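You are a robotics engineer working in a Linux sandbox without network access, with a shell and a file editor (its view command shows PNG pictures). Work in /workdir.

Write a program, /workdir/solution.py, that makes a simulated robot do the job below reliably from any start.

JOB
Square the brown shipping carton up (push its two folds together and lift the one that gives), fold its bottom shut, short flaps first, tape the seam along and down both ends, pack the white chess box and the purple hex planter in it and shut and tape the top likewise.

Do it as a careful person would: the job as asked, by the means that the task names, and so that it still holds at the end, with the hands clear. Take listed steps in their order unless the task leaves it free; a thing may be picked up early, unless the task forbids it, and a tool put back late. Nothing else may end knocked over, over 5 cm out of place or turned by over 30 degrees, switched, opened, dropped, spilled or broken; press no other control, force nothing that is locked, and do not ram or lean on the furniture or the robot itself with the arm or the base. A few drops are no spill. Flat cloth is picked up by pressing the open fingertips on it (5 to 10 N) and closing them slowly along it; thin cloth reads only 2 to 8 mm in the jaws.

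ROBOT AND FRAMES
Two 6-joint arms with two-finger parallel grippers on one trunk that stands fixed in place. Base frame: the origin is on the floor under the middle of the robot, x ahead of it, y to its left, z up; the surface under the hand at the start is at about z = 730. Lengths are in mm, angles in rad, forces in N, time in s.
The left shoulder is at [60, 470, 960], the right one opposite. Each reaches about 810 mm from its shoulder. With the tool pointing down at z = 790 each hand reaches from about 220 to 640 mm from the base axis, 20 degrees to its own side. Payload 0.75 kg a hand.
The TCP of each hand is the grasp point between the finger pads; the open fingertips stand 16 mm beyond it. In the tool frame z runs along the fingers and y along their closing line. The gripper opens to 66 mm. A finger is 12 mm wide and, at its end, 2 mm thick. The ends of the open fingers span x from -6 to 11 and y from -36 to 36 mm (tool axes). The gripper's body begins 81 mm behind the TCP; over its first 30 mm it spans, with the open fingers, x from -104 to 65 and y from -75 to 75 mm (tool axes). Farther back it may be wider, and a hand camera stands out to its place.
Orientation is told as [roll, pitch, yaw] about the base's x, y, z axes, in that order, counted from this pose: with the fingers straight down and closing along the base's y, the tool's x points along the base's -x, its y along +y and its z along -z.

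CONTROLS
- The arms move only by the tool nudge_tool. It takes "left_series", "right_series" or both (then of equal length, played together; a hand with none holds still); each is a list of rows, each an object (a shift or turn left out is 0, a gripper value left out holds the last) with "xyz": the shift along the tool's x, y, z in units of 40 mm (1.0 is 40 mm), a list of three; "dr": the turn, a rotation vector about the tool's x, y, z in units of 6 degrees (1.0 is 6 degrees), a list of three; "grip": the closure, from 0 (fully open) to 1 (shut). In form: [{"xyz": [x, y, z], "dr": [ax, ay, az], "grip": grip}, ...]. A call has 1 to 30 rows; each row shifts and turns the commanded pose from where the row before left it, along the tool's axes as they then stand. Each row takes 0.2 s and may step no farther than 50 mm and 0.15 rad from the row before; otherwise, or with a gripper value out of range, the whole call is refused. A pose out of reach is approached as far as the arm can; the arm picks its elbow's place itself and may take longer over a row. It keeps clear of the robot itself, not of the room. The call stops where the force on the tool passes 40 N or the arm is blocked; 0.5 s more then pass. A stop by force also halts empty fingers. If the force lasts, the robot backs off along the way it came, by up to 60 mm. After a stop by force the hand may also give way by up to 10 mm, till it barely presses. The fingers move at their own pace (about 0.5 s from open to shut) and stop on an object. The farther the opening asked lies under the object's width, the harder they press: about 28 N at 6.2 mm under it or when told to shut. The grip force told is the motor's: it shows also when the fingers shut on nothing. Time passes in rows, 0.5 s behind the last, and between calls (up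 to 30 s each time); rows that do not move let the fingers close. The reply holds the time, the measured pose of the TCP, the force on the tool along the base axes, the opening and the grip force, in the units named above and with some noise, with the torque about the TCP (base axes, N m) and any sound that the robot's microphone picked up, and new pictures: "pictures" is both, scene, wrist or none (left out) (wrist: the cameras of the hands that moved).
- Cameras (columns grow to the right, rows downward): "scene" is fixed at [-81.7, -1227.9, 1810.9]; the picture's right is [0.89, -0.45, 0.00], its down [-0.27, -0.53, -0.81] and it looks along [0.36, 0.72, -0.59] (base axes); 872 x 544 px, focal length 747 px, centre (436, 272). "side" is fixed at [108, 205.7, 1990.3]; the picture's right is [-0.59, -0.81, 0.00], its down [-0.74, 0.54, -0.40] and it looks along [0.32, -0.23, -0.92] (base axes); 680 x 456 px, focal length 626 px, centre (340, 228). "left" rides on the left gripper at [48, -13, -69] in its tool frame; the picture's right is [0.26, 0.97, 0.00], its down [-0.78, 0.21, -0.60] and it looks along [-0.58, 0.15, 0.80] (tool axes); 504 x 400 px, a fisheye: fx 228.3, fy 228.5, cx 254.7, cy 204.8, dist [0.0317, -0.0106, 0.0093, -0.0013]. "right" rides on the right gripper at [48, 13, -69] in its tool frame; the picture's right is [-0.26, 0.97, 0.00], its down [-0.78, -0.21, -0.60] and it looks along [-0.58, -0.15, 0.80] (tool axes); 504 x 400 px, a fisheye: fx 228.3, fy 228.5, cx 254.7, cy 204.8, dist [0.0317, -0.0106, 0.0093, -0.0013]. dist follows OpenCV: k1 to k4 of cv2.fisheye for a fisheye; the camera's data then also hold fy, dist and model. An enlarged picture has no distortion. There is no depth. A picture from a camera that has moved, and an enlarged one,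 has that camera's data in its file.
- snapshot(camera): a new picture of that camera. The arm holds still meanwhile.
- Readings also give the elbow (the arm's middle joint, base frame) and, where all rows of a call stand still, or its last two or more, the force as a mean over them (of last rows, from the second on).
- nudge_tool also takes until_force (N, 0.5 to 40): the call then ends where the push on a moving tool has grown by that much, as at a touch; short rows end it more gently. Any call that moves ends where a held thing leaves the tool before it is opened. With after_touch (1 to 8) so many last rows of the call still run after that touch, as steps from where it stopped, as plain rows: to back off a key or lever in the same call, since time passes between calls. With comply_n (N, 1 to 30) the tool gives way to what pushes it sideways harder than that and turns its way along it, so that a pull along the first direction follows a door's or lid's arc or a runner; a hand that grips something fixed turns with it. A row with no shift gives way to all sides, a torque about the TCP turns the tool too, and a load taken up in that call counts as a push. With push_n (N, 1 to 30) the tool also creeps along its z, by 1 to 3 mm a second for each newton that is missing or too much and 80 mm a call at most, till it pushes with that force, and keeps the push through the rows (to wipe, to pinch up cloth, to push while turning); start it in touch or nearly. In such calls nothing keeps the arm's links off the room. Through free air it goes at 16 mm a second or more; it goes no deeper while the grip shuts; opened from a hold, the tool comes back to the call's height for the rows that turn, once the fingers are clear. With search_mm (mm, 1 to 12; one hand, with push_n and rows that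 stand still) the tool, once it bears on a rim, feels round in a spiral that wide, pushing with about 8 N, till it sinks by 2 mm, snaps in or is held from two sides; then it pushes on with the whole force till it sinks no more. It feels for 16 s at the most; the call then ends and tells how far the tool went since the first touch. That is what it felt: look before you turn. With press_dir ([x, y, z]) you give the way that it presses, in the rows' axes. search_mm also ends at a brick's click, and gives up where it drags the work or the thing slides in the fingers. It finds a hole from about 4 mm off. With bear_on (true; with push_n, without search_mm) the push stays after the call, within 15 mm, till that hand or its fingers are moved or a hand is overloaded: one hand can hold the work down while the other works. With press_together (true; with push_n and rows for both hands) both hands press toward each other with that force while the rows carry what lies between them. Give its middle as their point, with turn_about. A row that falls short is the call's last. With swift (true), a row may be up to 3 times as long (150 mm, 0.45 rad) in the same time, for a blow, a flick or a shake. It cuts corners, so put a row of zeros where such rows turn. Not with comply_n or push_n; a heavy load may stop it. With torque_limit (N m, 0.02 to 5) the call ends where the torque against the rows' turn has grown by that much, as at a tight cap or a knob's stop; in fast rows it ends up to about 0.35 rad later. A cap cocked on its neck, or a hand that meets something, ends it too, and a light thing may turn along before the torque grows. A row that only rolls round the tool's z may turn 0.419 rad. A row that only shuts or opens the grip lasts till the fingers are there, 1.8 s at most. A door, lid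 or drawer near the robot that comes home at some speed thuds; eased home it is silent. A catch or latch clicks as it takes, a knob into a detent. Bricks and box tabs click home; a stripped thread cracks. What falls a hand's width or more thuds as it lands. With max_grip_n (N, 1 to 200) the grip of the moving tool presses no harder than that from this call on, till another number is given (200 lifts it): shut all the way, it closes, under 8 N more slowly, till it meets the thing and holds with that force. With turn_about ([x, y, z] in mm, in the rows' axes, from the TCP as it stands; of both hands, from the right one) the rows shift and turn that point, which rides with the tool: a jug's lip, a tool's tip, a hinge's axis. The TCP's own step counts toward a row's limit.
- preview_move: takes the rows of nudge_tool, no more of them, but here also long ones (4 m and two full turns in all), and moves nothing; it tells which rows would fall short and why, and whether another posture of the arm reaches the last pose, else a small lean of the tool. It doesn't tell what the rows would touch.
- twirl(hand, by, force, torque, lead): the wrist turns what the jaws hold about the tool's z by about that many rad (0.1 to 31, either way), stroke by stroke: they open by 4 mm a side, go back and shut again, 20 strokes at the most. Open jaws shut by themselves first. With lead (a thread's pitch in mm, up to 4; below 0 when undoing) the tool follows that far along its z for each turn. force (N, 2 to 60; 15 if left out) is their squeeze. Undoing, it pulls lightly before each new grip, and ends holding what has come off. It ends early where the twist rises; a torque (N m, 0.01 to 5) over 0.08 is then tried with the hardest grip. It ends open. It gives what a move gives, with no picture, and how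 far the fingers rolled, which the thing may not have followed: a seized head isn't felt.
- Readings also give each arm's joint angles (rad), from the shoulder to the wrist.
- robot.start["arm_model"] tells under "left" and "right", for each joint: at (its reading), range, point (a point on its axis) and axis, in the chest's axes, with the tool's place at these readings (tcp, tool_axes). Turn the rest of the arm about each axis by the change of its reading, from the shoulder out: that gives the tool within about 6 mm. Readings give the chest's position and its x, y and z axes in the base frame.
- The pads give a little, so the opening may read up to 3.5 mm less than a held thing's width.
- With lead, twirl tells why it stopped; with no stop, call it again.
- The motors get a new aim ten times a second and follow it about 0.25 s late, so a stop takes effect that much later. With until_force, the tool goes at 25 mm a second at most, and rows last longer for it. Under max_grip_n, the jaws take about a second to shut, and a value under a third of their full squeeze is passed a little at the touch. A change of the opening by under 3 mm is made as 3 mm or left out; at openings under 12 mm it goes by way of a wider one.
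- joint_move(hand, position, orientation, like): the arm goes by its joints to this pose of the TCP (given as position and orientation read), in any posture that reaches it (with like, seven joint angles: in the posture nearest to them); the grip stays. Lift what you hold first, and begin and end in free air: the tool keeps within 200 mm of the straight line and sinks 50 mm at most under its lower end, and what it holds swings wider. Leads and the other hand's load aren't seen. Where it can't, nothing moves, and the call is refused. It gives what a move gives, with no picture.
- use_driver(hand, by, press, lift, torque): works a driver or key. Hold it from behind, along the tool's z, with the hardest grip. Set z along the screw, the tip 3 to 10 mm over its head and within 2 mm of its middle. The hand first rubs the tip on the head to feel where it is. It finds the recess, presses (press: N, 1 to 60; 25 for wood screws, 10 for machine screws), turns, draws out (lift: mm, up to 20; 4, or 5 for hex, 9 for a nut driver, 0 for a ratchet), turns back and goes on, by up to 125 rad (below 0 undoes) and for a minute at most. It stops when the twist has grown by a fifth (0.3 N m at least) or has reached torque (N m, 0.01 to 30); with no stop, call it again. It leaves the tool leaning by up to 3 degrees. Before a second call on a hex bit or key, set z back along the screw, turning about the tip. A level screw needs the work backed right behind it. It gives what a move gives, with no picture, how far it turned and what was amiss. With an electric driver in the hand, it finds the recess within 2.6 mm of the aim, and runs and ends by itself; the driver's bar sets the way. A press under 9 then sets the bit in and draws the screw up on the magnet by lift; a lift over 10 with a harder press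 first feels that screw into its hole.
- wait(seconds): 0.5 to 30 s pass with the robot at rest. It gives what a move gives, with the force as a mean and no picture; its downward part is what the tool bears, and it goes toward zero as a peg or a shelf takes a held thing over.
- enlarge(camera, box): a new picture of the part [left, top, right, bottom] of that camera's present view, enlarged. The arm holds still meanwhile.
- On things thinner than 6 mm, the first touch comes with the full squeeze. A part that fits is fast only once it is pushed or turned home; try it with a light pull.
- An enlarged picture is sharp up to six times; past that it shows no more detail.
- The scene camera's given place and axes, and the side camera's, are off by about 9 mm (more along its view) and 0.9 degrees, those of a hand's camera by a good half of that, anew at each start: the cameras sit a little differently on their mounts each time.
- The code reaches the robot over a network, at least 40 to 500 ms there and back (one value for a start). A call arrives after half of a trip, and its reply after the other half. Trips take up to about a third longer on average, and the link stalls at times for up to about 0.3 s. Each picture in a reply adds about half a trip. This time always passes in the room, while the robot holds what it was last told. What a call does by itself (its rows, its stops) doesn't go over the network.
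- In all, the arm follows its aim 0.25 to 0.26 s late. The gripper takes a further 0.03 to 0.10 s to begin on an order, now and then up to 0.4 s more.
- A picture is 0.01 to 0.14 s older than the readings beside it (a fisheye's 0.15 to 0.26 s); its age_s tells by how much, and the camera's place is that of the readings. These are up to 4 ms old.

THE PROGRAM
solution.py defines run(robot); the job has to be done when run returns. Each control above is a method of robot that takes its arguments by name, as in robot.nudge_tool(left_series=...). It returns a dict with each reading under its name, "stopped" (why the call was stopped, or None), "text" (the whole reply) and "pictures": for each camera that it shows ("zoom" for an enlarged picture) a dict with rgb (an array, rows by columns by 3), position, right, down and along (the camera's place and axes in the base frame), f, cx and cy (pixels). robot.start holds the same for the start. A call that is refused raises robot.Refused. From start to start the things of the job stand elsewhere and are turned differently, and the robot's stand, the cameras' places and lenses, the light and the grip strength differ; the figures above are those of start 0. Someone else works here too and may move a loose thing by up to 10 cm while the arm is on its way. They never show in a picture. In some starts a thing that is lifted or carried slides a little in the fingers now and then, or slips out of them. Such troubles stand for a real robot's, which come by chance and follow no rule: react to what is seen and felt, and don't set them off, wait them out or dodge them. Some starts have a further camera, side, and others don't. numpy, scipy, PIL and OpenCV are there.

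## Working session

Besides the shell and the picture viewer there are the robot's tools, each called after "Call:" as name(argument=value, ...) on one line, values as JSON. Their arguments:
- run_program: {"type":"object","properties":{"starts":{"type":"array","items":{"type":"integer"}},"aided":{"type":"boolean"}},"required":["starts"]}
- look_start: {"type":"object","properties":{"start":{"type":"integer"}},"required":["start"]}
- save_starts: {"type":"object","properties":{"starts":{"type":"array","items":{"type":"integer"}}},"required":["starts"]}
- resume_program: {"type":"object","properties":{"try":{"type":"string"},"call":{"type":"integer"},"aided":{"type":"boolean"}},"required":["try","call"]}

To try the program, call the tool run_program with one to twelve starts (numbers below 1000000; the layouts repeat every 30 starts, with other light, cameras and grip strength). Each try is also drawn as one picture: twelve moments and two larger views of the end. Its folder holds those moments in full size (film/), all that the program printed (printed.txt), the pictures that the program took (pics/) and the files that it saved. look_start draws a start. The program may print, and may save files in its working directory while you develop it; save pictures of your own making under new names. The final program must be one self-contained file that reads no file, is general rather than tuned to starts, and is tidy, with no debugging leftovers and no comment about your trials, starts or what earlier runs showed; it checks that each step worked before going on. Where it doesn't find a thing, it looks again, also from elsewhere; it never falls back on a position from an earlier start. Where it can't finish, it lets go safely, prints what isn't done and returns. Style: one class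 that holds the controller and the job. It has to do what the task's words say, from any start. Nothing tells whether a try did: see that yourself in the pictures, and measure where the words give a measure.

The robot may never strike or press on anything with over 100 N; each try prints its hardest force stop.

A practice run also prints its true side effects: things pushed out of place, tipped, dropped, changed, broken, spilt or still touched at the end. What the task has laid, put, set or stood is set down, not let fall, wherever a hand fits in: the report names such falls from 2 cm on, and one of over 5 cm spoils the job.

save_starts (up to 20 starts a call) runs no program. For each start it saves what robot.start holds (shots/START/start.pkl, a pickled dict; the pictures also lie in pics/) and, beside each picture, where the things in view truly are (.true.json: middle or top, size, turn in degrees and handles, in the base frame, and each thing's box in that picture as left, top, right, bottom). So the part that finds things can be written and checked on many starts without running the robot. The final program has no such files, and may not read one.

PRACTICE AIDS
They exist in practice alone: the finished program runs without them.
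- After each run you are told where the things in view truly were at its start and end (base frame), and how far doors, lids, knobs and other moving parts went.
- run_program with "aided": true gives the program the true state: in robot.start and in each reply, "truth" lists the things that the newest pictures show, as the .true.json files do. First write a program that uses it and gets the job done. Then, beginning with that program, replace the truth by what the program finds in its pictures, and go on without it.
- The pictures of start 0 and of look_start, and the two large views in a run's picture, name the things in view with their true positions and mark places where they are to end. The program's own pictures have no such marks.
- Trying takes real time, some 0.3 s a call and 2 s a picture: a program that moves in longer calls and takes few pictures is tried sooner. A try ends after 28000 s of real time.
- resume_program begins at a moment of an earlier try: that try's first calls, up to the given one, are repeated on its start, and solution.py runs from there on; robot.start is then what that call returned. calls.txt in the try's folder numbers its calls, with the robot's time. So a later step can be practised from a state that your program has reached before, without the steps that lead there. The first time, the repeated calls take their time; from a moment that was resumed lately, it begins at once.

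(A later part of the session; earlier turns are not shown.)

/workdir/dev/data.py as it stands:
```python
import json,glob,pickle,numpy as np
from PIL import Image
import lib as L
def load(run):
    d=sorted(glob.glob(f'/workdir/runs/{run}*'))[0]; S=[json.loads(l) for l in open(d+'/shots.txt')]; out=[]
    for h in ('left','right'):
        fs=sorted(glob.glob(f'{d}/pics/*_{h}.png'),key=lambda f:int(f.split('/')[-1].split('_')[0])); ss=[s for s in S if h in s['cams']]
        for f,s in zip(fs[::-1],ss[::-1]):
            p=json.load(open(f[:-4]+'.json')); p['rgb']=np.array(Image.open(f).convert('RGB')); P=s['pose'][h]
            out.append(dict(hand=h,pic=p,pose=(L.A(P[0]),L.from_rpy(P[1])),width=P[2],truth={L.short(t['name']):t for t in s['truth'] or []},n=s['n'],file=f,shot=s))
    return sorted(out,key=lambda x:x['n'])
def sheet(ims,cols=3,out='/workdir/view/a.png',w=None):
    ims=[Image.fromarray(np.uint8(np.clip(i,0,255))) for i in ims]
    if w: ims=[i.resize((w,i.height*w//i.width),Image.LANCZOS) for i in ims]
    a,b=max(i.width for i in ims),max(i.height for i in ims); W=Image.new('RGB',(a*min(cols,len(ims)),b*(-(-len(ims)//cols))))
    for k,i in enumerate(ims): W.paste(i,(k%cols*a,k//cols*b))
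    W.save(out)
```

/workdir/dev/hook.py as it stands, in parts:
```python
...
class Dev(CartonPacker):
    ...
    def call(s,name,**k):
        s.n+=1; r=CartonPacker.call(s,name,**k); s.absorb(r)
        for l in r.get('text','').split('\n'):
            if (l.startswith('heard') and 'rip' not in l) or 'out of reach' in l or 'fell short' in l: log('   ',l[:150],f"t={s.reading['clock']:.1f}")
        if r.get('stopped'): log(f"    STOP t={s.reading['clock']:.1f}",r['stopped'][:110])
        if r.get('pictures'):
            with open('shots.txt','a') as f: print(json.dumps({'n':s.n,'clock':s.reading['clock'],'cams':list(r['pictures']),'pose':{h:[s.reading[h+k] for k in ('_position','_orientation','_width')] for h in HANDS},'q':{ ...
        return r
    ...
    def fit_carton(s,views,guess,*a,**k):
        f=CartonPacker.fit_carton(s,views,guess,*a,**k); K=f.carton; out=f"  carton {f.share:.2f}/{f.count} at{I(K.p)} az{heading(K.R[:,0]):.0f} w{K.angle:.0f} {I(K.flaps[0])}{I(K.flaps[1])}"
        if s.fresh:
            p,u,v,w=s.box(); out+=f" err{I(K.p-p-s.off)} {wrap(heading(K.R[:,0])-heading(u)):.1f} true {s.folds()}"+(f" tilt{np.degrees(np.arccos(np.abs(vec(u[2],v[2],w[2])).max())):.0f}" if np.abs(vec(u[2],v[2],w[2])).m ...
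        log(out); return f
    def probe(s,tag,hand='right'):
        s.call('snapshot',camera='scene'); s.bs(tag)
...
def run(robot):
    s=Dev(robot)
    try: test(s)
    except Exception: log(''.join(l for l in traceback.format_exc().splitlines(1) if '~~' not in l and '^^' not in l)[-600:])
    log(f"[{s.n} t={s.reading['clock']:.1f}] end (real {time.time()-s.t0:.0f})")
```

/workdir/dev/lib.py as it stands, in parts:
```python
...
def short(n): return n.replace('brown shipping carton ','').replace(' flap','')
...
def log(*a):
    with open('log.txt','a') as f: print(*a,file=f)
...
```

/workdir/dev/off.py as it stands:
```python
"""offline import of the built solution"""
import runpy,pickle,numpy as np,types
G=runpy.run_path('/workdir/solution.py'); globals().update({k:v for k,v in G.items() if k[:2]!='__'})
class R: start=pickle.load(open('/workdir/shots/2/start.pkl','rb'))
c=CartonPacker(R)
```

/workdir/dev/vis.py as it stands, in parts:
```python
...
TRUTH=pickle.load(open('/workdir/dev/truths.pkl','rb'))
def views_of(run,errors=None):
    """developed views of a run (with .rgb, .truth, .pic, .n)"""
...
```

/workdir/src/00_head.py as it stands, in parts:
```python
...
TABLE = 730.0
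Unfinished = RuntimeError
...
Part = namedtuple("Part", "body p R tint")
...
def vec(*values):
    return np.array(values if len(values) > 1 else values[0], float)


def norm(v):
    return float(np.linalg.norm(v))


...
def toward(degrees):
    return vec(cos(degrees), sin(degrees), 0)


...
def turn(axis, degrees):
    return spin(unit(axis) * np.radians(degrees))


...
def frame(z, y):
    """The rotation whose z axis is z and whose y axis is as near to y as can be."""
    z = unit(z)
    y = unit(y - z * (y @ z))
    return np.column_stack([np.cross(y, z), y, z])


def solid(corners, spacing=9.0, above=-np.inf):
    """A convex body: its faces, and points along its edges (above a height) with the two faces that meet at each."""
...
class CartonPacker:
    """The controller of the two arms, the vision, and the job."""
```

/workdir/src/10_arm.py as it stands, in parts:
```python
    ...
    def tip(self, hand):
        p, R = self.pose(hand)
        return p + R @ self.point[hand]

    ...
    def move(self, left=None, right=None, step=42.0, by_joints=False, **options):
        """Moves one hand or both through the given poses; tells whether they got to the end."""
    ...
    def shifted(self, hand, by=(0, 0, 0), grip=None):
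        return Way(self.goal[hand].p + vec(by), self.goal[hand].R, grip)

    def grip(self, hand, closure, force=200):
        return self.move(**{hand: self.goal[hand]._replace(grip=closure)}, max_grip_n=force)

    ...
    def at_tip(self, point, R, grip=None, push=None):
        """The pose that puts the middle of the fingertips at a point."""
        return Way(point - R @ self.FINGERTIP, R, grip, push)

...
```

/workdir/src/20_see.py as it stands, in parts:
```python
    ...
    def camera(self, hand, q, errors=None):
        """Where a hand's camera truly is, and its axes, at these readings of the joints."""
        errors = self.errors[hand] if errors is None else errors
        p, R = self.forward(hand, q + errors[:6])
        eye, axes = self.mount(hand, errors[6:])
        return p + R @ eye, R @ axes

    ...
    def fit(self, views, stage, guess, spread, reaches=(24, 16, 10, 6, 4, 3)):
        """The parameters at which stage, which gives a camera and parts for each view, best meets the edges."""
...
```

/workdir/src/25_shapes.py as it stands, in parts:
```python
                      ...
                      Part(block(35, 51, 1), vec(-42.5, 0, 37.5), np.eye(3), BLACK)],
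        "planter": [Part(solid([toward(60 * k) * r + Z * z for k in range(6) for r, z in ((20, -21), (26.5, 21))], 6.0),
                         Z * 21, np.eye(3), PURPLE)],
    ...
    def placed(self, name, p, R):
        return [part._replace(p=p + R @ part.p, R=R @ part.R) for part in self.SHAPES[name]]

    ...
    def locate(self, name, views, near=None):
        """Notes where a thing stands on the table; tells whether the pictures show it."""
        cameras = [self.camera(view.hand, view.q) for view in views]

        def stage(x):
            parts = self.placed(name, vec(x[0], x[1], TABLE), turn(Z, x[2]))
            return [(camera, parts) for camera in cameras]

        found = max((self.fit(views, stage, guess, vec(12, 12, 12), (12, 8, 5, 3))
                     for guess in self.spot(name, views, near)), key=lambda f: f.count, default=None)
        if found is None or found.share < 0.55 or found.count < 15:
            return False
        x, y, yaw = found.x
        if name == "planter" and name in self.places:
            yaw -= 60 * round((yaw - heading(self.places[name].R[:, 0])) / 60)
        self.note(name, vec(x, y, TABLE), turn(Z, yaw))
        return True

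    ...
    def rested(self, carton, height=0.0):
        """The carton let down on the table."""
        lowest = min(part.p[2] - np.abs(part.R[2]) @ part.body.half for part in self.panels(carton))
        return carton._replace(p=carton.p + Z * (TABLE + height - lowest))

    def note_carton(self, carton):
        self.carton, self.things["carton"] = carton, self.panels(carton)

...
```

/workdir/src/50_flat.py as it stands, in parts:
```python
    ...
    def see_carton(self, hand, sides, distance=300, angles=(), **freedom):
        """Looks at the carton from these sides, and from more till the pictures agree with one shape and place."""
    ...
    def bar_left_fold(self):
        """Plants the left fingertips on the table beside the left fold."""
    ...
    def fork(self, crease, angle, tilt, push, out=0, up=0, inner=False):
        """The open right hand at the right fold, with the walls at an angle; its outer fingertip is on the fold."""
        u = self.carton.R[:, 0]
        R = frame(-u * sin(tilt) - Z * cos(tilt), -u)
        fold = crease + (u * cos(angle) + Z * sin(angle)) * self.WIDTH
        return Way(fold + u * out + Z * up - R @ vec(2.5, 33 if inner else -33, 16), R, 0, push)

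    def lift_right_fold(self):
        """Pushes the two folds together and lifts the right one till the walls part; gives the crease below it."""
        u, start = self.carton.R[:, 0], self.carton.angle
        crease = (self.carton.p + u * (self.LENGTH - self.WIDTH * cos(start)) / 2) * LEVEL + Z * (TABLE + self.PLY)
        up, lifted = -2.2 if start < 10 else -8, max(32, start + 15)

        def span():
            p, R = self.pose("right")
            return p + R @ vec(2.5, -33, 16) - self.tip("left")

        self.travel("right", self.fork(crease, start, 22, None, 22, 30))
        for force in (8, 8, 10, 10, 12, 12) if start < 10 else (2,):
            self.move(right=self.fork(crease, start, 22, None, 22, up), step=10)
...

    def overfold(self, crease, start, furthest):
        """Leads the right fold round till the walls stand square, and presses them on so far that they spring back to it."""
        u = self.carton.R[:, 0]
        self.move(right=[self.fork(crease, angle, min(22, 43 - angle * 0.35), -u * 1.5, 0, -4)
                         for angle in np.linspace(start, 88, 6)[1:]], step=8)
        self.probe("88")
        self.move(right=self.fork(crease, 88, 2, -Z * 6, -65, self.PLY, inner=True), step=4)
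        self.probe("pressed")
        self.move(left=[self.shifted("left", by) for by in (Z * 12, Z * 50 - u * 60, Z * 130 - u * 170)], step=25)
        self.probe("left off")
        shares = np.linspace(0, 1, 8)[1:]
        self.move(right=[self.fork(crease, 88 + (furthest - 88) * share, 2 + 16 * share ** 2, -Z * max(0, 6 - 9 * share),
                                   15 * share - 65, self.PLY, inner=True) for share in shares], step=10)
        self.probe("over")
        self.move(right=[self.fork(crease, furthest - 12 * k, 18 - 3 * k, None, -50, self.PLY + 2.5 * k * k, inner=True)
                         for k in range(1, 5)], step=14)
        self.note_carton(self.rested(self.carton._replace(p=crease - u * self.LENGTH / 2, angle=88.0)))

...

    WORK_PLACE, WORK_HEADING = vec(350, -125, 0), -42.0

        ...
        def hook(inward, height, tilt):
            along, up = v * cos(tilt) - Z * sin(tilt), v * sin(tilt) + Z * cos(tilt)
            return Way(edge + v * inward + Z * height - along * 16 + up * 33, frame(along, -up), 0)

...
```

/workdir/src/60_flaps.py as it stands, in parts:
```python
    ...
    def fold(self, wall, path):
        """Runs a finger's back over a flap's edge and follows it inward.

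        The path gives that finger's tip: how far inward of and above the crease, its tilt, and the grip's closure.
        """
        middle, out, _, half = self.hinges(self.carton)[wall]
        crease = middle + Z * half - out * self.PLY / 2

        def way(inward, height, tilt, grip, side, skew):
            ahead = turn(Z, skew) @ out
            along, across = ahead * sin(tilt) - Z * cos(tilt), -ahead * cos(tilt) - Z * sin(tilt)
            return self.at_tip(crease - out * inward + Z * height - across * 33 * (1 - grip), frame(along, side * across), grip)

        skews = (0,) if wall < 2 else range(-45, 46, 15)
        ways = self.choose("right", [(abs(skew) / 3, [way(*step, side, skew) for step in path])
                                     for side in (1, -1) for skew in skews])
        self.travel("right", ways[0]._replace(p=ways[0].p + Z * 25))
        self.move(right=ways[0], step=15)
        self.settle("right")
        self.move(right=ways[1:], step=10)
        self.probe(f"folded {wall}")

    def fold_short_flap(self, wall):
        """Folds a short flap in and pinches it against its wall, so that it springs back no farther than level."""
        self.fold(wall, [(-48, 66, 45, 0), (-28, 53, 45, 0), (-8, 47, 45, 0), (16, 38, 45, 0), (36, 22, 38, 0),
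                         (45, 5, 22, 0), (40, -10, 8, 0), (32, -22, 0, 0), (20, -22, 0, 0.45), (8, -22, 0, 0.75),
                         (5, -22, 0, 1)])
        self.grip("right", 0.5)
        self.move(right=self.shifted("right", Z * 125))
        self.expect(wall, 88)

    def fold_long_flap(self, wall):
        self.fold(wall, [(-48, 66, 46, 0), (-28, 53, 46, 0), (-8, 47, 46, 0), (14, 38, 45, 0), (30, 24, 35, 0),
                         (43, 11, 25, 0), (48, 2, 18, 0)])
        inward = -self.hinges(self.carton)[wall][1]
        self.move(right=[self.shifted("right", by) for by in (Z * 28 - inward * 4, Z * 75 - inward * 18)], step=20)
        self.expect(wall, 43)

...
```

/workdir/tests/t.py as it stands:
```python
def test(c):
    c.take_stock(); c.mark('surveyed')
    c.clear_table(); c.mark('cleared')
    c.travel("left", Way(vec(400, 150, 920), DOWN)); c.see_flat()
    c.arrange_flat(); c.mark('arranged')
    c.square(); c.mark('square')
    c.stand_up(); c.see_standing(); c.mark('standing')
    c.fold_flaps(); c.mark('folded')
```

View /workdir/view/a.png

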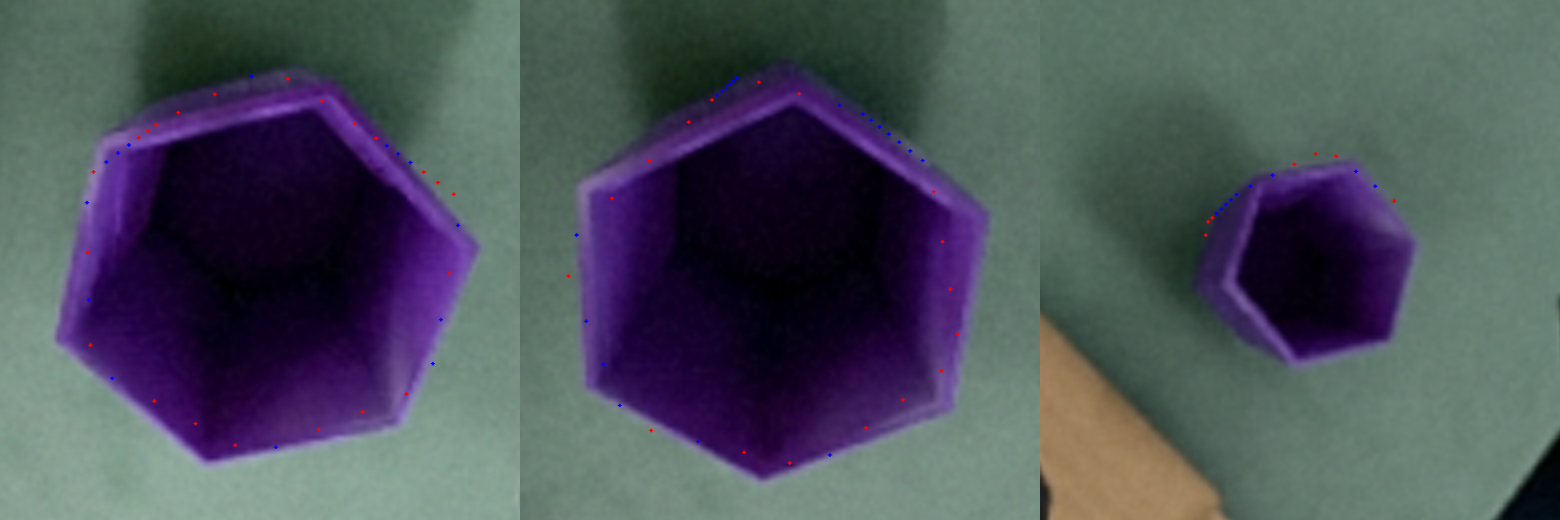

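```bash
cd /workdir; cat > /tmp/k.py <<'E'
exec(open('/workdir/dev/vis.py').read())
for run,st in (('072_start15',15),('072_start2',2),('072_start9',9),('071_start20',20),('071_start15',15),('068_start1',1),('068_start7',7),('068_start8',8)):
    V=views_of(run); t=TRUTH[st]['purple hex planter']
    for v in V[14:24]:
        c.errors={k:vec(x) for k,x in v.shot['errors'].items()}; cam=c.camera(v.hand,v.q)
        tr={L.short(x['name']):x for x in v.shot['truth']} if v.shot['truth'] else {}
        if 'purple hex planter' not in tr: continue
        t=tr['purple hex planter']
        if norm(cam[0]-t['centre'])>170: continue
        out=[]
        for rt in (26.5,27.2,27.9,28.6):
            body=solid([toward(60*k)*r+Z*z for k in range(6) for r,z in ((rt*.77,-21),(rt,21))],6.)
            def stage(x): return [(cam,[Part(body,vec(x[0],x[1],TABLE+21+x[3]),turn(Z,x[2]),c.PURPLE)])]
            f=c.fit([v],stage,vec(*t['centre'][:2],t['yaw']-30,0),vec(12,12,4,10),(20,12,8,5,3)); out.append(f"{f.x[3]:.1f}/{f.share:.2f}")
        print(run,v.n,out)
E
python3 /tmp/k.py
```

```text
072_start15 50 ['5.4/1.00', '2.8/1.00', '0.2/0.98', '-2.4/0.98']
072_start15 53 ['5.6/1.00', '3.2/1.00', '0.7/1.00', '-1.8/1.00']
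072_start15 56 ['5.0/1.00', '2.5/1.00', '-0.0/1.00', '-2.6/1.00']
072_start15 59 ['5.3/0.89', '2.9/0.90', '0.4/0.88', '-2.0/0.95']
072_start15 62 ['5.2/0.97', '2.8/0.98', '0.3/0.95', '-2.3/0.93']
072_start15 65 ['5.1/0.89', '2.9/0.90', '0.4/0.90', '-2.1/0.93']
072_start15 69 ['6.2/0.96', '3.7/0.96', '1.6/0.97', '-0.5/1.00']
072_start15 75 ['5.2/0.96', '3.1/1.00', '1.1/1.00', '-1.0/1.00']
072_start2 50 ['3.3/1.00', '0.9/1.00', '-1.8/1.00', '-4.4/1.00']
072_start2 59 ['2.0/0.89', '2.3/1.00', '-0.1/0.95', '-5.9/0.93']
072_start9 50 ['3.0/0.89', '0.3/0.88', '-2.2/0.86', '-4.7/0.86']
072_start9 62 ['2.9/0.92', '0.2/0.93', '-2.5/0.95', '-5.2/0.95']
071_start20 62 ['4.0/0.92', '1.4/0.93', '-1.4/0.93', '-4.1/0.93']
071_start20 65 ['3.9/1.00', '1.1/1.00', '-1.7/1.00', '-4.5/1.00']
071_start20 71 ['4.4/0.96', '1.7/1.00', '-1.1/1.00', '-3.8/1.00']
071_start20 83 ['4.4/1.00', '1.5/1.00', '-1.3/1.00', '-4.2/1.00']
071_start15 50 ['5.4/1.00', '2.8/1.00', '0.2/1.00', '-2.4/1.00']
071_start15 62 ['5.7/1.00', '2.9/1.00', '0.4/1.00', '-2.3/1.00']
068_start1 65 ['4.3/1.00', '1.4/1.00', '-1.5/1.00', '-4.3/1.00']
068_start1 77 ['4.1/1.00', '1.3/1.00', '-1.3/1.00', '-4.0/1.00']
068_start7 65 ['3.6/0.78', '0.9/0.81', '-1.9/0.84', '-4.8/0.84']
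068_start7 77 ['3.3/0.83', '0.3/0.82', '-2.5/0.83', '-5.2/0.83']
068_start8 72 ['2.4/0.97', '0.8/0.95', '-0.8/0.98', '-2.4/1.00']
068_start8 83 ['3.2/1.00', '1.7/1.00', '0.2/1.00', '-1.3/1.00']
068_start8 87 ['4.9/0.83', '1.8/0.87', '-1.4/0.87', '-4.6/0.87']
068_start8 99 ['6.2/0.92', '3.3/0.93', '0.2/0.91', '-2.8/0.88']
```

```bash
cd /workdir; python3 - <<'E'
import re
def sub(f,a,b,n=1):
    s=open(f).read(); assert a in s,(f,a); open(f,'w').write(s.replace(a,b) if n==0 else s.replace(a,b,n))
sub('src/25_shapes.py',"((20, -21), (26.5, 21))","((21.2, -21), (27.6, 21))")
sub('src/25_shapes.py',"parts = self.placed(name, vec(x[0], x[1], TABLE), turn(Z, x[2]))","parts = self.placed(name, vec(x[0], x[1], TABLE + x[3]), turn(Z, x[2]))")
sub('src/25_shapes.py',"self.fit(views, stage, guess, vec(12, 12, 12), (12, 8, 5, 3))","self.fit(views, stage, [*guess, 0], vec(12, 12, 12, 1.5), (12, 8, 5, 3))")
sub('src/25_shapes.py',"x, y, yaw = found.x\n","x, y, yaw, _ = found.x\n")
f='src/50_flat.py'
s=open(f).read()
a=s.index("    def overfold("); b=s.index("    WORK_PLACE")
new='''    def overfold(self, crease, start):
        """Leads the right fold round till the walls stand square, and presses them on to their stop to set the creases."""
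        u = self.carton.R[:, 0]
        self.move(right=[self.fork(crease, angle, min(22, 43 - angle * 0.35), -u * 1.5, 0, -4)
                         for angle in np.linspace(start, 89, 6)[1:]], step=8)
        self.move(right=self.fork(crease, 89, 6, -Z * 13, -65, self.PLY, inner=True), step=4)
        self.probe("pressed")
        self.move(left=[self.shifted("left", by) for by in (Z * 12, Z * 50 - u * 60, Z * 130 - u * 170)], step=25)
        self.probe("left off")
        self.move(right=[self.fork(crease, angle, 4, -Z * press, -65, self.PLY, inner=True)
                         for angle, press in ((98, 12), (107, 9), (116, 6), (125, 5), (135, 5), (135, 9))], step=10)
        self.probe("over")
        self.call("wait", seconds=4)
        self.move(right=[self.fork(crease, angle, 4, None, -65, self.PLY + up, inner=True)
                         for angle, up in ((134, 0), (122, 2), (110, 6), (100, 14), (95, 50))], step=12)
        self.probe("released")
        self.note_carton(self.rested(self.carton._replace(p=crease - u * self.LENGTH / 2, angle=86.0)))

    def square(self):
        for _ in range(6):
            self.bar_left_fold()
            astray = self.crease_off()
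            if astray > 45:
                self.move(left=[self.shifted("left", Z * 8), self.shifted("left", Z * 8 - Y * astray),
                                self.shifted("left", Z * 130)], step=15)
                self.note_carton(self.carton._replace(p=self.carton.p - Y * (astray - 10)))
            else:
                self.overfold(*self.lift_right_fold())
            self.see_carton("right", [vec(-1, -0.2, 0.8), vec(-0.2, -0.6, 1)], angles=(self.carton.angle, 60, 30), angle=15)
            if self.carton.angle > 85:
                return
        raise Unfinished("the carton doesn't stay square")

'''
new=new.replace("astray = self.crease_off()","astray = self.tip(\"left\")[1] - self.FLAT_PLACE[1] - 190")
open(f,'w').write(s[:a]+new+s[b:])
sub(f,"max(32, start + 15)","np.clip(start + 15, 32, 87)")
f='src/60_flaps.py'
sub(f,"def way(inward, height, tilt, grip, side, skew):","def way(inward, height, tilt, grip, press, side, skew):")
sub(f,"return self.at_tip(crease - out * inward + Z * height - across * 33 * (1 - grip), frame(along, side * across), grip)",
 "return self.at_tip(crease - out * inward + Z * height - across * 33 * (1 - grip), frame(along, side * across),\n                               grip, -Z * press)")
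sub(f,"its tilt, and the grip's closure.","its tilt, the grip's closure,\n        and the force with which it presses down so that the carton doesn't slide.")
s=open(f).read()
a=s.index("        self.fold(wall, [(-48, 66, 45, 0)"); b=s.index("        self.grip(\"right\", 0.5)")
s=s[:a]+'''        self.fold(wall, [(-42, 68, 45, 0, 0), (-39, 60, 45, 0, 9), (-28, 55, 45, 0, 8), (-8, 47, 45, 0, 4),
                         (16, 38, 45, 0, 3), (36, 22, 38, 0, 2), (45, 5, 22, 0, 2), (40, -10, 8, 0, 2), (32, -22, 0, 0, 2),
                         (20, -22, 0, 0.45, 0), (8, -22, 0, 0.75, 0), (5, -22, 0, 1, 0)])
'''+s[b:]
a=s.index("        self.fold(wall, [(-48, 66, 46, 0)"); b=s.index("        inward = -self.hinges")
s=s[:a]+'''        self.fold(wall, [(-42, 68, 46, 0, 0), (-39, 60, 46, 0, 15), (-28, 55, 46, 0, 14), (-8, 47, 46, 0, 8),
                         (14, 38, 45, 0, 6), (30, 24, 35, 0, 6), (43, 11, 25, 0, 6), (48, 2, 18, 0, 7)])
'''+s[b:]
open(f,'w').write(s)
# quieter logs
sub('dev/hook.py',"        log(out); return f\n","        s.fits=getattr(s,'fits',0)+1; s.lastfit=out; return f\n    def note_carton(s,K):\n        CartonPacker.note_carton(s,K)\n        if getattr(s,'fits',0): log(s.lastfit+(f' ({s.fits} fits)' if s.fits>1 else '')); s.fits=0\n")
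sub('dev/hook.py',"[-600:])","[-330:],getattr(s,'lastfit',''))")
E
tools/build tests/t.py
```

```text
1307 solution.py
```

Call:
run_program(starts=[2,15], aided=true)

```text
start 2: the program ran to its end; ended at 392 s after 214 calls; force stops 0; side effects: none; picture: runs/073_start2/film.png
truly, at the start (base frame, mm): brown shipping carton middle [385.0, -88.0, 732.0], turned -100.0 degrees; white chess box middle [536.0, 98.0, 749.0], turned -46.0 degrees; brown shipping carton inside top [341.0, -80.0, 803.0], turned -100.0 degrees; purple hex planter middle [477.0, 228.0, 751.0], turned -63.0 degrees; brown shipping carton back wall middle [361.0, -225.0, 741.0], turned to 178.0 degrees (shut 90.0, open 0.0); brown shipping carton back bottom flap middle [276.0, -211.0, 741.0], turned to 0.0 degrees (shut 90.0, open 0.0); brown shipping carton back top flap middle [447.0, -240.0, 741.0], turned to 0.0 degrees (shut 90.0, open 0.0); brown shipping carton right bottom flap middle [274.0, -246.0, 734.0], turned to -0.0 degrees (shut 90.0, open 0.0); brown shipping carton left wall middle [391.0, -53.0, 738.0], turned to 2.0 degrees (shut 90.0, open 0.0); brown shipping carton front bottom flap middle [300.0, -73.0, 732.0], turned to 0.0 degrees (shut 90.0, open 0.0); brown shipping carton front top flap middle [470.0, -102.0, 732.0], turned to 0.0 degrees (shut 90.0, open 0.0); brown shipping carton left bottom flap middle [310.0, -39.0, 738.0], turned to 0.0 degrees (shut 90.0, open 0.0); brown shipping carton left top flap middle [472.0, -67.0, 738.0], turned to 0.0 degrees (shut 90.0, open 0.0); carton leaflet middle [779.0, -173.0, 863.0], turned -94.0 degrees
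truly, at the end (base frame, mm): brown shipping carton middle [302.0, -172.0, 851.0], turned -41.0 degrees; white chess box middle [508.0, 184.0, 749.0], turned -91.0 degrees; brown shipping carton inside top [349.0, -118.0, 896.0], turned -41.0 degrees; purple hex planter middle [293.0, 188.0, 751.0], turned -65.0 degrees; brown shipping carton front bottom flap middle [318.0, -153.0, 927.0], turned to 44.7 degrees (shut 90.0, open 0.0); brown shipping carton right bottom flap middle [406.0, -165.0, 895.0], turned to 94.6 degrees (shut 90.0, open 0.0); brown shipping carton back bottom flap middle [385.0, -85.0, 929.0], turned to 40.9 degrees (shut 90.0, open 0.0); brown shipping carton right wall middle [432.0, -189.0, 851.0], turned to 87.2 degrees (shut 90.0, open 0.0); brown shipping carton left bottom flap middle [296.0, -75.0, 896.0], turned to 92.9 degrees (shut 90.0, open 0.0); brown shipping carton back wall middle [400.0, -67.0, 851.0], turned to 92.8 degrees (shut 90.0, open 0.0); brown shipping carton left wall middle [270.0, -50.0, 851.0], turned to 87.2 degrees (shut 90.0, open 0.0); brown shipping carton back top flap middle [401.0, -67.0, 765.0], turned to -1.3 degrees (shut 90.0, open 0.0); brown shipping carton right top flap middle [432.0, -189.0, 769.0], turned to 0.1 degrees (shut 90.0, open 0.0); brown shipping carton front top flap middle [303.0, -171.0, 765.0], turned to 1.5 degrees (shut 90.0, open 0.0); brown shipping carton left top flap middle [270.0, -50.0, 769.0], turned to 0.1 degrees (shut 90.0, open 0.0)
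truly, parts that move: brown shipping carton back wall turns from 90 (shut) to 0 (open) degrees: 178 at the start, 45 to 178 on the way, 92.8 at the end; brown shipping carton back bottom flap turns from 90 (shut) to 0 (open) degrees: 0 at the start, -2.5 to 82 on the way, 40.9 at the end; brown shipping carton back top flap turns from 90 (shut) to 0 (open) degrees: 0 at the start, -2.4 to 8 on the way, -1.3 at the end; brown shipping carton right bottom flap turns from 90 (shut) to 0 (open) degrees: -0 at the start, -0 to 172 on the way, 94.6 at the end; brown shipping carton left wall turns from 90 (shut) to 0 (open) degrees: 2 at the start, 2 to 135 on the way, 87.2 at the end; brown shipping carton front bottom flap turns from 90 (shut) to 0 (open) degrees: 0 at the start, -0.3 to 89 on the way, 44.7 at the end; brown shipping carton front top flap turns from 90 (shut) to 0 (open) degrees: 0 at the start, -5 to 7.5 on the way, 1.5 at the end; brown shipping carton left bottom flap turns from 90 (shut) to 0 (open) degrees: 0 at the start, 0 to 172 on the way, 92.9 at the end

start 15: the program ran to its end; ended at 356 s after 187 calls; force stops 0; side effects: none; picture: runs/073_start15/film.png
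truly, at the start (base frame, mm): white chess box middle [287.0, 148.0, 749.0], turned 63.0 degrees; brown shipping carton inside top [403.0, -73.0, 803.0], turned -94.0 degrees; purple hex planter middle [470.0, 86.0, 751.0], turned 25.0 degrees; brown shipping carton back bottom flap middle [353.0, -210.0, 741.0], turned to 0.0 degrees (shut 90.0, open 0.0); brown shipping carton back wall middle [439.0, -216.0, 741.0], turned to 178.0 degrees (shut 90.0, open 0.0); brown shipping carton front bottom flap middle [362.0, -70.0, 732.0], turned to 0.0 degrees (shut 90.0, open 0.0); brown shipping carton back top flap middle [525.0, -221.0, 741.0], turned to 0.0 degrees (shut 90.0, open 0.0); brown shipping carton left bottom flap middle [368.0, -36.0, 738.0], turned to 0.0 degrees (shut 90.0, open 0.0); brown shipping carton left wall middle [450.0, -41.0, 738.0], turned to 2.0 degrees (shut 90.0, open 0.0); brown shipping carton front top flap middle [534.0, -82.0, 732.0], turned to 0.0 degrees (shut 90.0, open 0.0); brown shipping carton left top flap middle [532.0, -46.0, 738.0], turned to 0.0 degrees (shut 90.0, open 0.0)
truly, at the end (base frame, mm): brown shipping carton middle [320.0, -166.0, 851.0], turned -38.0 degrees; white chess box middle [298.0, 195.0, 749.0], turned 90.0 degrees; brown shipping carton inside top [364.0, -109.0, 896.0], turned -38.0 degrees; purple hex planter middle [521.0, 198.0, 751.0], turned 28.0 degrees; brown shipping carton front bottom flap middle [335.0, -146.0, 928.0], turned to 43.3 degrees (shut 90.0, open 0.0); brown shipping carton right bottom flap middle [424.0, -153.0, 897.0], turned to 92.2 degrees (shut 90.0, open 0.0); brown shipping carton back bottom flap middle [397.0, -76.0, 927.0], turned to 45.3 degrees (shut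 90.0, open 0.0); brown shipping carton right wall middle [451.0, -176.0, 851.0], turned to 87.2 degrees (shut 90.0, open 0.0); brown shipping carton left bottom flap middle [309.0, -68.0, 896.0], turned to 94.0 degrees (shut 90.0, open 0.0); brown shipping carton back wall middle [413.0, -56.0, 851.0], turned to 92.8 degrees (shut 90.0, open 0.0); brown shipping carton back top flap middle [413.0, -56.0, 765.0], turned to -1.2 degrees (shut 90.0, open 0.0); brown shipping carton left wall middle [282.0, -45.0, 851.0], turned to 87.2 degrees (shut 90.0, open 0.0); brown shipping carton right top flap middle [451.0, -176.0, 769.0], turned to 0.0 degrees (shut 90.0, open 0.0); brown shipping carton front top flap middle [320.0, -165.0, 765.0], turned to 1.6 degrees (shut 90.0, open 0.0); brown shipping carton left top flap middle [282.0, -45.0, 769.0], turned to 0.0 degrees (shut 90.0, open 0.0)
truly, parts that move: brown shipping carton back bottom flap turns from 90 (shut) to 0 (open) degrees: 0 at the start, -1.8 to 89.9 on the way, 45.3 at the end; brown shipping carton back wall turns from 90 (shut) to 0 (open) degrees: 178 at the start, 45 to 178 on the way, 92.8 at the end; brown shipping carton front bottom flap turns from 90 (shut) to 0 (open) degrees: 0 at the start, 0 to 85.7 on the way, 43.3 at the end; brown shipping carton back top flap turns from 90 (shut) to 0 (open) degrees: 0 at the start, -2.5 to 7.4 on the way, -1.2 at the end; brown shipping carton left bottom flap turns from 90 (shut) to 0 (open) degrees: 0 at the start, 0 to 172 on the way, 94 at the end; brown shipping carton left wall turns from 90 (shut) to 0 (open) degrees: 2 at the start, 2 to 135 on the way, 87.2 at the end; brown shipping carton front top flap turns from 90 (shut) to 0 (open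) degrees: 0 at the start, -3.4 to 5 on the way, 1.6 at the end; brown shipping carton left top flap turns from 90 (shut) to 0 (open) degrees: 0 at the start, 0 to 0 on the way, 0 at the end
```

```bash
cd /workdir; tools/l arranged
```

```text
# 073_start2
[89 167.6] ==== arranged (real 113)
[99 181.7] pushed -2.2 z10.2 w2 c(421,-153,736) |l p(430,39,743) lag(-2,-4,1) w0 |r p(423,-296,768) lag(-8,-9,-5) w66
[101 186.2] lifted -1.6 w2 c(425,-146,771) |l p(432,42,742) lag(-4,-7,2) w0 |r p(429,-285,837) lag(-13,7,-4) w66
[108 195.2] pushed -0.4 z10.9 w2 c(423,-148,736) |l p(435,44,743) lag(-7,-9,1) w0 |r p(418,-291,769) lag(-3,-3,-3) w66
[110 199.8] lifted 0.0 w2 c(427,-142,772) |l p(436,45,742) lag(-8,-10,1) w0 |r p(423,-280,839) lag(-6,6,-4) w66
[117 208.9] pushed 1.4 z12.9 w2 c(428,-142,737) |l p(443,50,743) lag(-15,-15,1) w0 |r p(417,-283,771) lag(-1,-6,-4) w66
[119 213.3] lifted -0.5 w2 c(432,-135,772) |l p(444,52,742) lag(-16,-17,1) w0 |r p(422,-272,839) lag(-5,5,-3) w66
[126 222.4] pushed 3.2 z9.7 w2 c(427,-139,736) |l p(446,52,743) lag(-18,-17,1) w0 |r p(422,-282,768) lag(-6,0,1) w66
[128 226.8] lifted 14.0 w34 c(428,-127,773) |l p(446,53,743) lag(-18,-18,1) w0 |r p(422,-257,840) lag(-6,-8,-2) w66
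[131 233.5] pressed w85 B[0 0 1 0] c(433,-78,804) |l p(447,53,743) lag(-19,-18,1) w0 |r p(431,-148,892) lag(-10,7,-2) w66
[133 237.0] left off w85 B[0 0 1 0] c(428,-78,804) |l p(432,206,872) lag(2,-1,2) w0 |r p(431,-148,892) lag(-10,7,-2) w66
[135 241.4] over w135 B[0 0 1 0] c(423,-29,783) |l p(431,206,872) lag(3,-1,1) w0 |r p(431,-43,854) lag(-6,4,-3) w66
[138 250.7] released w90 B[0 0 1 0] c(418,-76,804) |l p(431,207,872) lag(4,-2,1) w0 |r p(424,-125,937) lag(-3,-2,3) w66
  carton 0.80/257 at(416,-67,803) az-93 w91  err(-1,1,-1) 0.6 true w90 B[0 0 1 0]
[144 260.0] ==== square (real 206)
[150 269.1] pinched w90 B[0 0 1 -2] T[0 0 3 0] c(416,-75,809) |l p(430,207,873) lag(5,-2,0) w0 |r p(368,-63,888) lag(1,-1,-2) w4
[152 276.2] raised w89 B[0 0 1 -1] T[0 0 1 0] c(346,-134,865) |l p(430,207,874) lag(4,-2,-1) w0 |r p(395,-73,923) lag(3,2,4) w2
  carton 0.85/351 at(347,-123,852) az-41 w88 (3,0,0,0) err(-1,0,1) 1.5 true w88 B[0 0 1 -0] T[0 0 1 2]
[161 289.9] ==== standing (real 229)
[166 301.1] folded 0 w87 B[172 0 -0 -0] T[0 0 -1 2] c(358,-134,859) |l p(431,207,875) lag(4,-2,-2) w0 |r p(277,-54,897) lag(-2,0,-4) w6
  carton 0.80/347 at(349,-122,852) az-40 w86 (91,-1,-1,0) err(-3,0,1) 1.2 true w87 B[93 0 -0 -0] T[0 0 -0 1]
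[179 326.5] folded 1 w87 B[93 172 -0 -0] T[0 0 -1 2] c(346,-118,859) |l p(431,207,876) lag(4,-2,-3) w0 |r p(428,-181,894) lag(0,-4,-1) w6
  carton 0.86/346 at(350,-118,853) az-42 w87 (91,91,0,1) err(-2,0,1) 0.7 true w87 B[93 96 -0 -0] T[0 0 0 1]
[187 338.7] ==== short (real 265)
[192 353.0] folded 2 w87 B[93 95 89 -0] T[0 0 -5 8] c(365,-109,851) |l p(431,207,876) lag(4,-2,-3) w0 |r p(312,-144,931) lag(-7,7,0) w65
  carton 0.88/295 at(362,-95,852) az-40 w87 (91,94,44,0) err(-3,0,1) 0.9 true w87 B[93 95 45 -0] T[0 0 -1 2]
[206 380.2] folded 3 w87 B[93 95 45 82] T[0 0 8 -2] c(356,-112,851) |l p(431,207,876) lag(4,-2,-3) w0 |r p(394,-55,936) lag(-1,-3,-6) w65
  carton 0.87/377 at(349,-110,852) az-40 w87 (91,97,42,40) err(-2,1,0) 0.7 true w87 B[93 95 45 41] T[0 0 2 -1]
[213 391.6] ==== folded (real 300)
[213 391.6] end (real 300)
# 073_start15
[84 159.1] ==== arranged (real 106)
[94 175.4] pushed -2.2 z11.3 w2 c(433,-138,736) |l p(447,46,744) lag(-10,-10,0) w0 |r p(418,-287,769) lag(-3,-16,-6) w66
[96 180.1] lifted -0.4 w2 c(441,-128,771) |l p(454,53,744) lag(-17,-16,0) w0 |r p(426,-272,838) lag(-9,2,-5) w66
[101 187.1] pushed -0.4 z9.0 w2 c(438,-133,736) |l p(454,51,744) lag(-17,-14,-1) w0 |r p(418,-281,767) lag(-2,-5,-2) w66
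[103 191.5] lifted 11.5 w33 c(439,-121,772) |l p(454,52,744) lag(-17,-15,-1) w0 |r p(418,-259,837) lag(-1,-6,-2) w66
[106 198.3] pressed w86 c(444,-70,805) |l p(454,52,743) lag(-17,-15,1) w0 |r p(428,-146,892) lag(-3,5,-2) w66
[108 201.7] left off w86 c(441,-70,804) |l p(448,206,872) lag(0,1,1) w0 |r p(428,-146,893) lag(-4,5,-3) w66
[110 206.1] over w135 c(438,-23,783) |l p(446,206,872) lag(1,0,1) w0 |r p(434,-44,854) lag(-3,3,-4) w66
[113 215.4] released w90 c(433,-69,804) |l p(447,207,873) lag(1,-1,0) w0 |r p(426,-127,939) lag(0,0,1) w66
  carton 0.86/316 at(428,-67,804) az-95 w90  err(2,0,0) -0.1 true w90
[119 224.2] ==== square (real 170)
[124 232.6] pinched w90 B[0 -0 0 -2] T[0 -0 5 0] c(431,-68,810) |l p(446,207,874) lag(1,-1,-1) w0 |r p(382,-63,890) lag(-2,-1,-3) w4
[126 239.8] raised w88 B[0 -0 0 -1] T[0 -0 1 0] c(355,-125,870) |l p(446,207,874) lag(1,-1,-1) w0 |r p(398,-71,923) lag(1,-1,4) w2
  carton 0.84/353 at(349,-121,852) az-42 w89  err(1,2,1) 0.2 true w88 T[0 -0 1 1]
[135 253.2] ==== standing (real 193)
[140 265.3] folded 0 w88 B[172 -0 0 -0] T[0 0 1 1] c(365,-125,851) |l p(447,208,875) lag(1,-2,-2) w0 |r p(282,-53,897) lag(-5,2,-4) w5
  carton 0.83/378 at(355,-121,852) az-40 w87 (91,0,-1,1) err(0,2,0) 0.2 true w88 B[94 -0 0 -0] T[0 0 1 1]
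[153 289.9] folded 1 w87 B[94 172 0 -0] T[0 0 0 2] c(358,-114,851) |l p(447,208,876) lag(1,-2,-3) w0 |r p(433,-179,894) lag(1,-3,-2) w5
  carton 0.80/341 at(357,-120,853) az-41 w88 (91,89,0,2) err(1,0,1) -0.1 true w87 B[94 94 0 -0] T[0 0 0 1]
[161 302.1] ==== short (real 227)
[168 318.6] folded 2 w87 B[94 92 86 -0] T[0 0 -3 7] c(378,-104,851) |l p(447,208,876) lag(1,-2,-3) w0 |r p(324,-145,933) lag(-9,4,-2) w65
  carton 0.93/323 at(370,-94,853) az-38 w87 (91,92,42,1) err(-1,0,1) -0.1 true w87 B[94 92 43 -0] T[0 0 -1 2]
[179 344.0] folded 3 w87 B[94 92 43 90] T[0 0 2 -2] c(369,-107,851) |l p(447,208,876) lag(1,-2,-3) w0 |r p(397,-54,932) lag(2,-1,-1) w65
  carton 0.97/399 at(359,-109,852) az-38 w87 (91,93,40,45) err(1,1,1) 0.1 true w87 B[94 92 43 45] T[0 0 2 -1]
[186 355.6] ==== folded (real 261)
[186 355.6] end (real 261)
```

```bash
cd /workdir
ls runs/053* runs/051*; for r in 051 053; do f=$(ls runs/${r}*/*.py 2>/dev/null | head -1); echo $f; [ -n "$f" ] && tail -45 $f; done; cat tests/common.py
```

```text
runs/051_start2:
calls.txt
film
film.png
log.txt
pics
printed.txt
solution.py
states.pkl

runs/053_start2:
calls.txt
film
film.png
log.txt
pics
printed.txt
solution.py
states.pkl
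runs/051_start2/solution.py
import sys; sys.path.insert(0,'/workdir/dev')
from steps import *
from gun import *
def run(robot):
    c=Ctl(robot); c.call('snapshot',camera='side')
    o,e,n=work(c)
    p,R=c.cmd['left']; c.go(left=(p+Z*130+n*30+e*40,None)); z=-e*np.sin(.4)-Z*np.cos(.4)
    c.go(left=(o+e*200+Z*120,frame(z,n) if frame(z,n)[:,0]@e>0 else frame(z,-n),0),joint=True); c.go(left=(o+e*185+Z*10,None),pictures='wrist')
    put_gun(c,(618,-498,759),-11)
    c.go(right=(A(480,-400,1020),R0),joint=True)
    R=max((frame(-Z,s*n) for s in (1,-1)),key=lambda R:-R[:,0]@e); log(ik('right',o-e*180+Z*20,R))
    c.go(right=(o-e*180+Z*100,R,0),joint=True); c.go(right=(o-e*175+Z*0,R,0),pictures='wrist')
runs/053_start2/solution.py
import sys; sys.path.insert(0,'/workdir/dev')
from steps import *
from gun import *
def run(robot):
    c=Ctl(robot); c.call('snapshot',camera='side')
    o,e,n=work(c); w=o-e*(109+12.5); top=o+Z*(4+12.5); c.gb=np.zeros(3)
    glide(c,[(w+Z*60-e*30,e,Z,-70,0)],'near',mm=20,fix=(0,.8,.8))
    glide(c,[(w-Z*35-e*15,e,Z,-70,0)],'near',mm=10,fix=(1,.8,.8))
    glide(c,[(w-Z*25-e*5,e,Z,-70,0)],'near',fix=(1,.8,0))
    for pr in (15,25,35,45,60,75):
        glide(c,[(w-Z*25,e,Z,-70,pr)],f'press{pr}',fix=(.5,.5,0))
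        if np.linalg.norm(work(c)[0]-o)>8: break
    for h in (-12,-35,-55,-75,-20):
        glide(c,[(w+Z*h,e,Z,-70,min(pr,55))],f'h{h}',fix=(.5,.5,0))
    glide(c,[(w-Z*20-e*45,e,Z,-70,0)],'off',fix=(0,0,0))
    c.zoom('scene',w,120); c.zoom('side',w,120)
def work(c):
    cc,u,v,w=c.box(); e=unit(u*LEVEL); e*=np.sign(e@A(-.77,.64,0)); return cc+Z*50.5,e,np.cross(e,Z)
def tip(p,R,g=None,F=None): return Way(p-R[:,2]*16,R,g,F)
def rise(c,z,hands=HANDS): c.move(**{h:c.shifted(h,Z*max(0,z-c.goal[h].p[2])) for h in hands})
def clamp(mid,e,half,F=0,tau=65):
    out={}
    for h,s in (('left',-1),('right',1)):
        z=s*e; R=frame(z*cos(tau)-Z*sin(tau),np.cross(z,-Z)); out[h]=Way(mid-z*half-R@A(-6,0,16),R,1,z*F)
    return out
def lay(c,F=7):
    o,e,n=work(c); P=o-Z*22-n*48
    rise(c,1000); c.move(**clamp(P+Z*90,e,109+40),by_joints=True); c.move(**clamp(P,e,109+12),look=True); c.bs('at')
    c.move(**clamp(P,e,109),step=6); c.move(**clamp(P,e,109,F),step=8); c.bs('squeezed')
    for s,z in ((5,20),(10,40),(15,58),(25,45),(55,20),(85,-8),(100,-27)):
        c.move(**clamp(P+n*s+Z*z,e,109,F),step=8); c.bs(f'{s},{z}')
    P=P+n*s+Z*z
    c.move(**clamp(P,e,109)); c.move(**clamp(P,e,109+25),step=12); c.move(**clamp(P+Z*130,e,109+60),look=True); c.bs('clear')
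def stand_ways(cc,v,th,end,yaw,sg=1):
    u=np.cross(v,Z); edge=cc+72*Z+70*cos(th)*u-120.5*v
    def hook(s,h,t):
        z=v*cos(t)-Z*sin(t); up=v*sin(t)+Z*cos(t); return Way(edge+v*s+Z*h-z*16+up*33,frame(z,sg*up),0)
    enter=[hook(-18,70,46),hook(-18,-22,40),hook(10,-25,34),hook(45,-26,24),hook(80,-25,14)]
    g=edge-cc+v*72; R=frame(v,sg*Z); ext=[a*120.5*v+b*74*Z for a in (-1,1) for b in (-1,1)]; way=[]; k=20
    for i in range(2,k+1):
        f=i/k; M=turn(Z,yaw*max(0,f*2-1))@turn(-u,90*min(1,f*2)); q=cc+(end-cc)*f
        q[2]=730+30-min((M@e)[2] for e in ext); way.append(Way(q+M@g,M@R))
    return enter,way
```

```bash
cd /workdir; for r in 048 051 053; do tools/lg $r | cut -c1-210 | tail -42; done
```

```text
# 048_start2
state restored 1.0
hold [123.81  47.74 156.94]
[188 307.0] over gap3.9 along-2 side-5 phi-7 ax(1,4) w21.7 w89 B[94 93 91 90] c(362,-92) |r p(394,-122,1171) e(5,-8,-3) F(8,11,3)
[190 309.9] over gap6.9 along-2 side1 phi-7 ax(1,4) w21.7 w89 B[94 93 91 90] c(362,-92) |r p(397,-118,1136) e(6,-8,0) F(7,9,3)
    heard: rip t=312.5
[191 312.5] top gap-0.8 along-1 side2 phi-7 ax(2,3) w21.7 w89 B[94 93 91 90] c(362,-91) |r p(396,-119,1116) e(7,-10,13) F(6,6,9)
    heard: rip t=314.7
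[192 314.7] top gap-0.9 along-1 side-1 phi-9 ax(2,4) w21.7 w89 B[94 93 91 90] c(362,-91) |r p(373,-102,1118) e(6,-11,15) F(3,1,4)
    heard: rip t=317.5
[193 317.5] top gap-1.6 along-6 side-3 phi-14 ax(2,5) w21.7 w89 B[94 93 91 90] c(362,-91) |r p(346,-79,1120) e(9,-15,18) F(-2,-8,1)
    heard: rip t=320.9
[194 320.9] top gap-1.2 along-9 side-4 phi-21 ax(1,4) w21.7 w89 B[94 93 91 90] c(362,-91) |r p(313,-44,1119) e(11,-14,20) F(0,-8,2)
    heard: rip, rip t=324.7
[195 324.7] top gap-1.8 along-11 side-7 phi-31 ax(-1,3) w22.0 w89 B[94 93 91 90] c(362,-91) |r p(274,-2,1111) e(12,-13,19) F(0,-11,1)
    heard: rip t=328.3
[196 328.3] top gap-2.1 along-7 side0 phi-40 ax(-1,3) w22.0 w89 B[95 93 91 90] c(362,-91) |r p(239,39,1099) e(12,-10,18) F(0,-15,-1)
    heard: rip t=331.3
[197 331.3] top gap-2.2 along-4 side2 phi-48 ax(-0,4) w22.0 w89 B[95 93 91 90] c(362,-91) |r p(206,68,1085) e(11,-9,16) F(2,-18,-2)
# 051_start2
    heard: snap t=366.8
state restored 0.1
[224 383.4] high rol(677,-613,1022) dr(7,10,11) rot(6,-1,2) lean64 w22.0 |r p(511,-523,1094) e(-3,-7,-8) F(-6,1,-5) a3
    heard: thud, thud t=386.0
[225 386.0] low rol(627,-673,757) dr(-80,-52,-187) rot(-2,-24,-18) lean90 w0.0 |r p(546,-523,1026) e(0,0,0) F(-2,0,-1) stopped in row 6 (right hand): the held thing left the tool; the commanded pose is now the
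[226 392.7] down rol(627,-673,757) dr(-107,-82,48) rot(11,-29,-25) lean90 w0.0 |r p(572,-509,806) e(5,-2,7) F(3,0,4)
[227 394.7] down rol(641,-671,744) dr(-120,-90,35) rot(19,-23,-26) lean81 w0.0 |r p(590,-503,793) e(23,4,41) F(-14,1,30) a5
[532.0, -574.0, 759.0] -25.0
[ 0.52  0.55  1.24  0.    1.36 -1.89]
# 053_start2
    heard: snap t=366.8
state restored 0.0
[220 369.9] near gap15.0 along15 side-2 phi-67 ax(5,-1) w22.0 w89 B[95 93 91 90] c(358,-101) |r p(556,-286,1134) e(3,-14,-3) F(-15,-2,-12)
[221 372.7] near gap8.8 along8 side7 phi-66 ax(7,-0) w22.0 w89 B[95 93 91 90] c(358,-101) |r p(541,-266,1033) e(7,-13,-9) F(16,3,-1)
[222 374.4] near gap2.4 along-0 side-4 phi-67 ax(3,-1) w22.0 w89 B[95 93 91 90] c(358,-101) |r p(524,-258,1036) e(7,-13,-8) F(15,2,-1)
[223 376.2] press15 gap0.7 along-3 side4 phi-69 ax(4,-2) w21.7 w89 B[95 93 91 90] c(358,-101) |r p(516,-248,1037) e(11,-18,-6) F(15,1,-3)
[224 377.6] press25 gap1.0 along-3 side9 phi-71 ax(10,-2) w22.0 w89 B[95 93 91 90] c(358,-101) |r p(510,-246,1040) e(14,-22,-5) F(16,-1,-3)
    heard: rip t=379.0
[225 379.0] press35 gap1.0 along-3 side2 phi-73 ax(7,-3) w22.3 w89 B[95 93 91 90] c(358,-101) |r p(502,-246,1043) e(17,-25,-3) F(16,0,-3)
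[226 380.4] press45 gap1.1 along-6 side-6 phi-76 ax(2,-3) w22.9 w89 B[95 93 91 90] c(358,-101) |r p(496,-242,1046) e(18,-27,-2) F(16,-2,-3)
[227 382.0] press60 gap1.3 along-8 side-6 phi-79 ax(2,-3) w23.9 w89 B[95 93 91 90] c(358,-101) |r p(490,-234,1048) e(22,-31,-3) F(18,-2,-3)
[228 383.6] press75 gap-2.7 along-6 side-7 phi-79 ax(2,-2) w24.5 w89 B[95 93 91 90] c(358,-102) |r p(487,-230,1051) e(28,-39,-4) F(19,-3,-4) a3
    heard: rip t=385.6
[229 385.6] h-12 gap-0.1 along-1 side-7 phi-80 ax(0,-2) w25.1 w89 B[95 93 91 90] c(358,-102) |r p(488,-229,1071) e(12,-27,-1) F(-7,-7,-10)
    heard: rip t=387.5
[230 387.5] h-35 gap0.0 along10 side3 phi-79 ax(2,-3) w25.1 w89 B[95 93 91 90] c(358,-102) |r p(493,-226,1058) e(15,-27,9) F(3,-3,1)
    heard: rip t=389.5
[231 389.5] h-55 gap1.1 along6 side4 phi-80 ax(5,-3) w25.1 w89 B[95 93 91 90] c(358,-102) |r p(492,-225,1033) e(14,-25,9) F(4,-4,1)
[232 391.3] h-75 gap0.4 along3 side3 phi-80 ax(4,-3) w25.1 w89 B[95 93 91 90] c(358,-102) |r p(490,-225,1011) e(14,-23,10) F(6,-3,2)
[233 394.4] h-20 gap-0.7 along-19 side-9 phi-79 ax(0,-1) w25.1 w89 B[95 93 91 90] c(358,-102) |r p(490,-229,1043) e(16,-26,-12) F(6,-3,-12)
[234 399.4] off gap5.4 along14 side4 phi-71 ax(4,-2) w22.3 w89 B[95 93 91 90] c(358,-102) |r p(553,-276,1064) e(0,-10,0) F(-13,-2,-9)
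```

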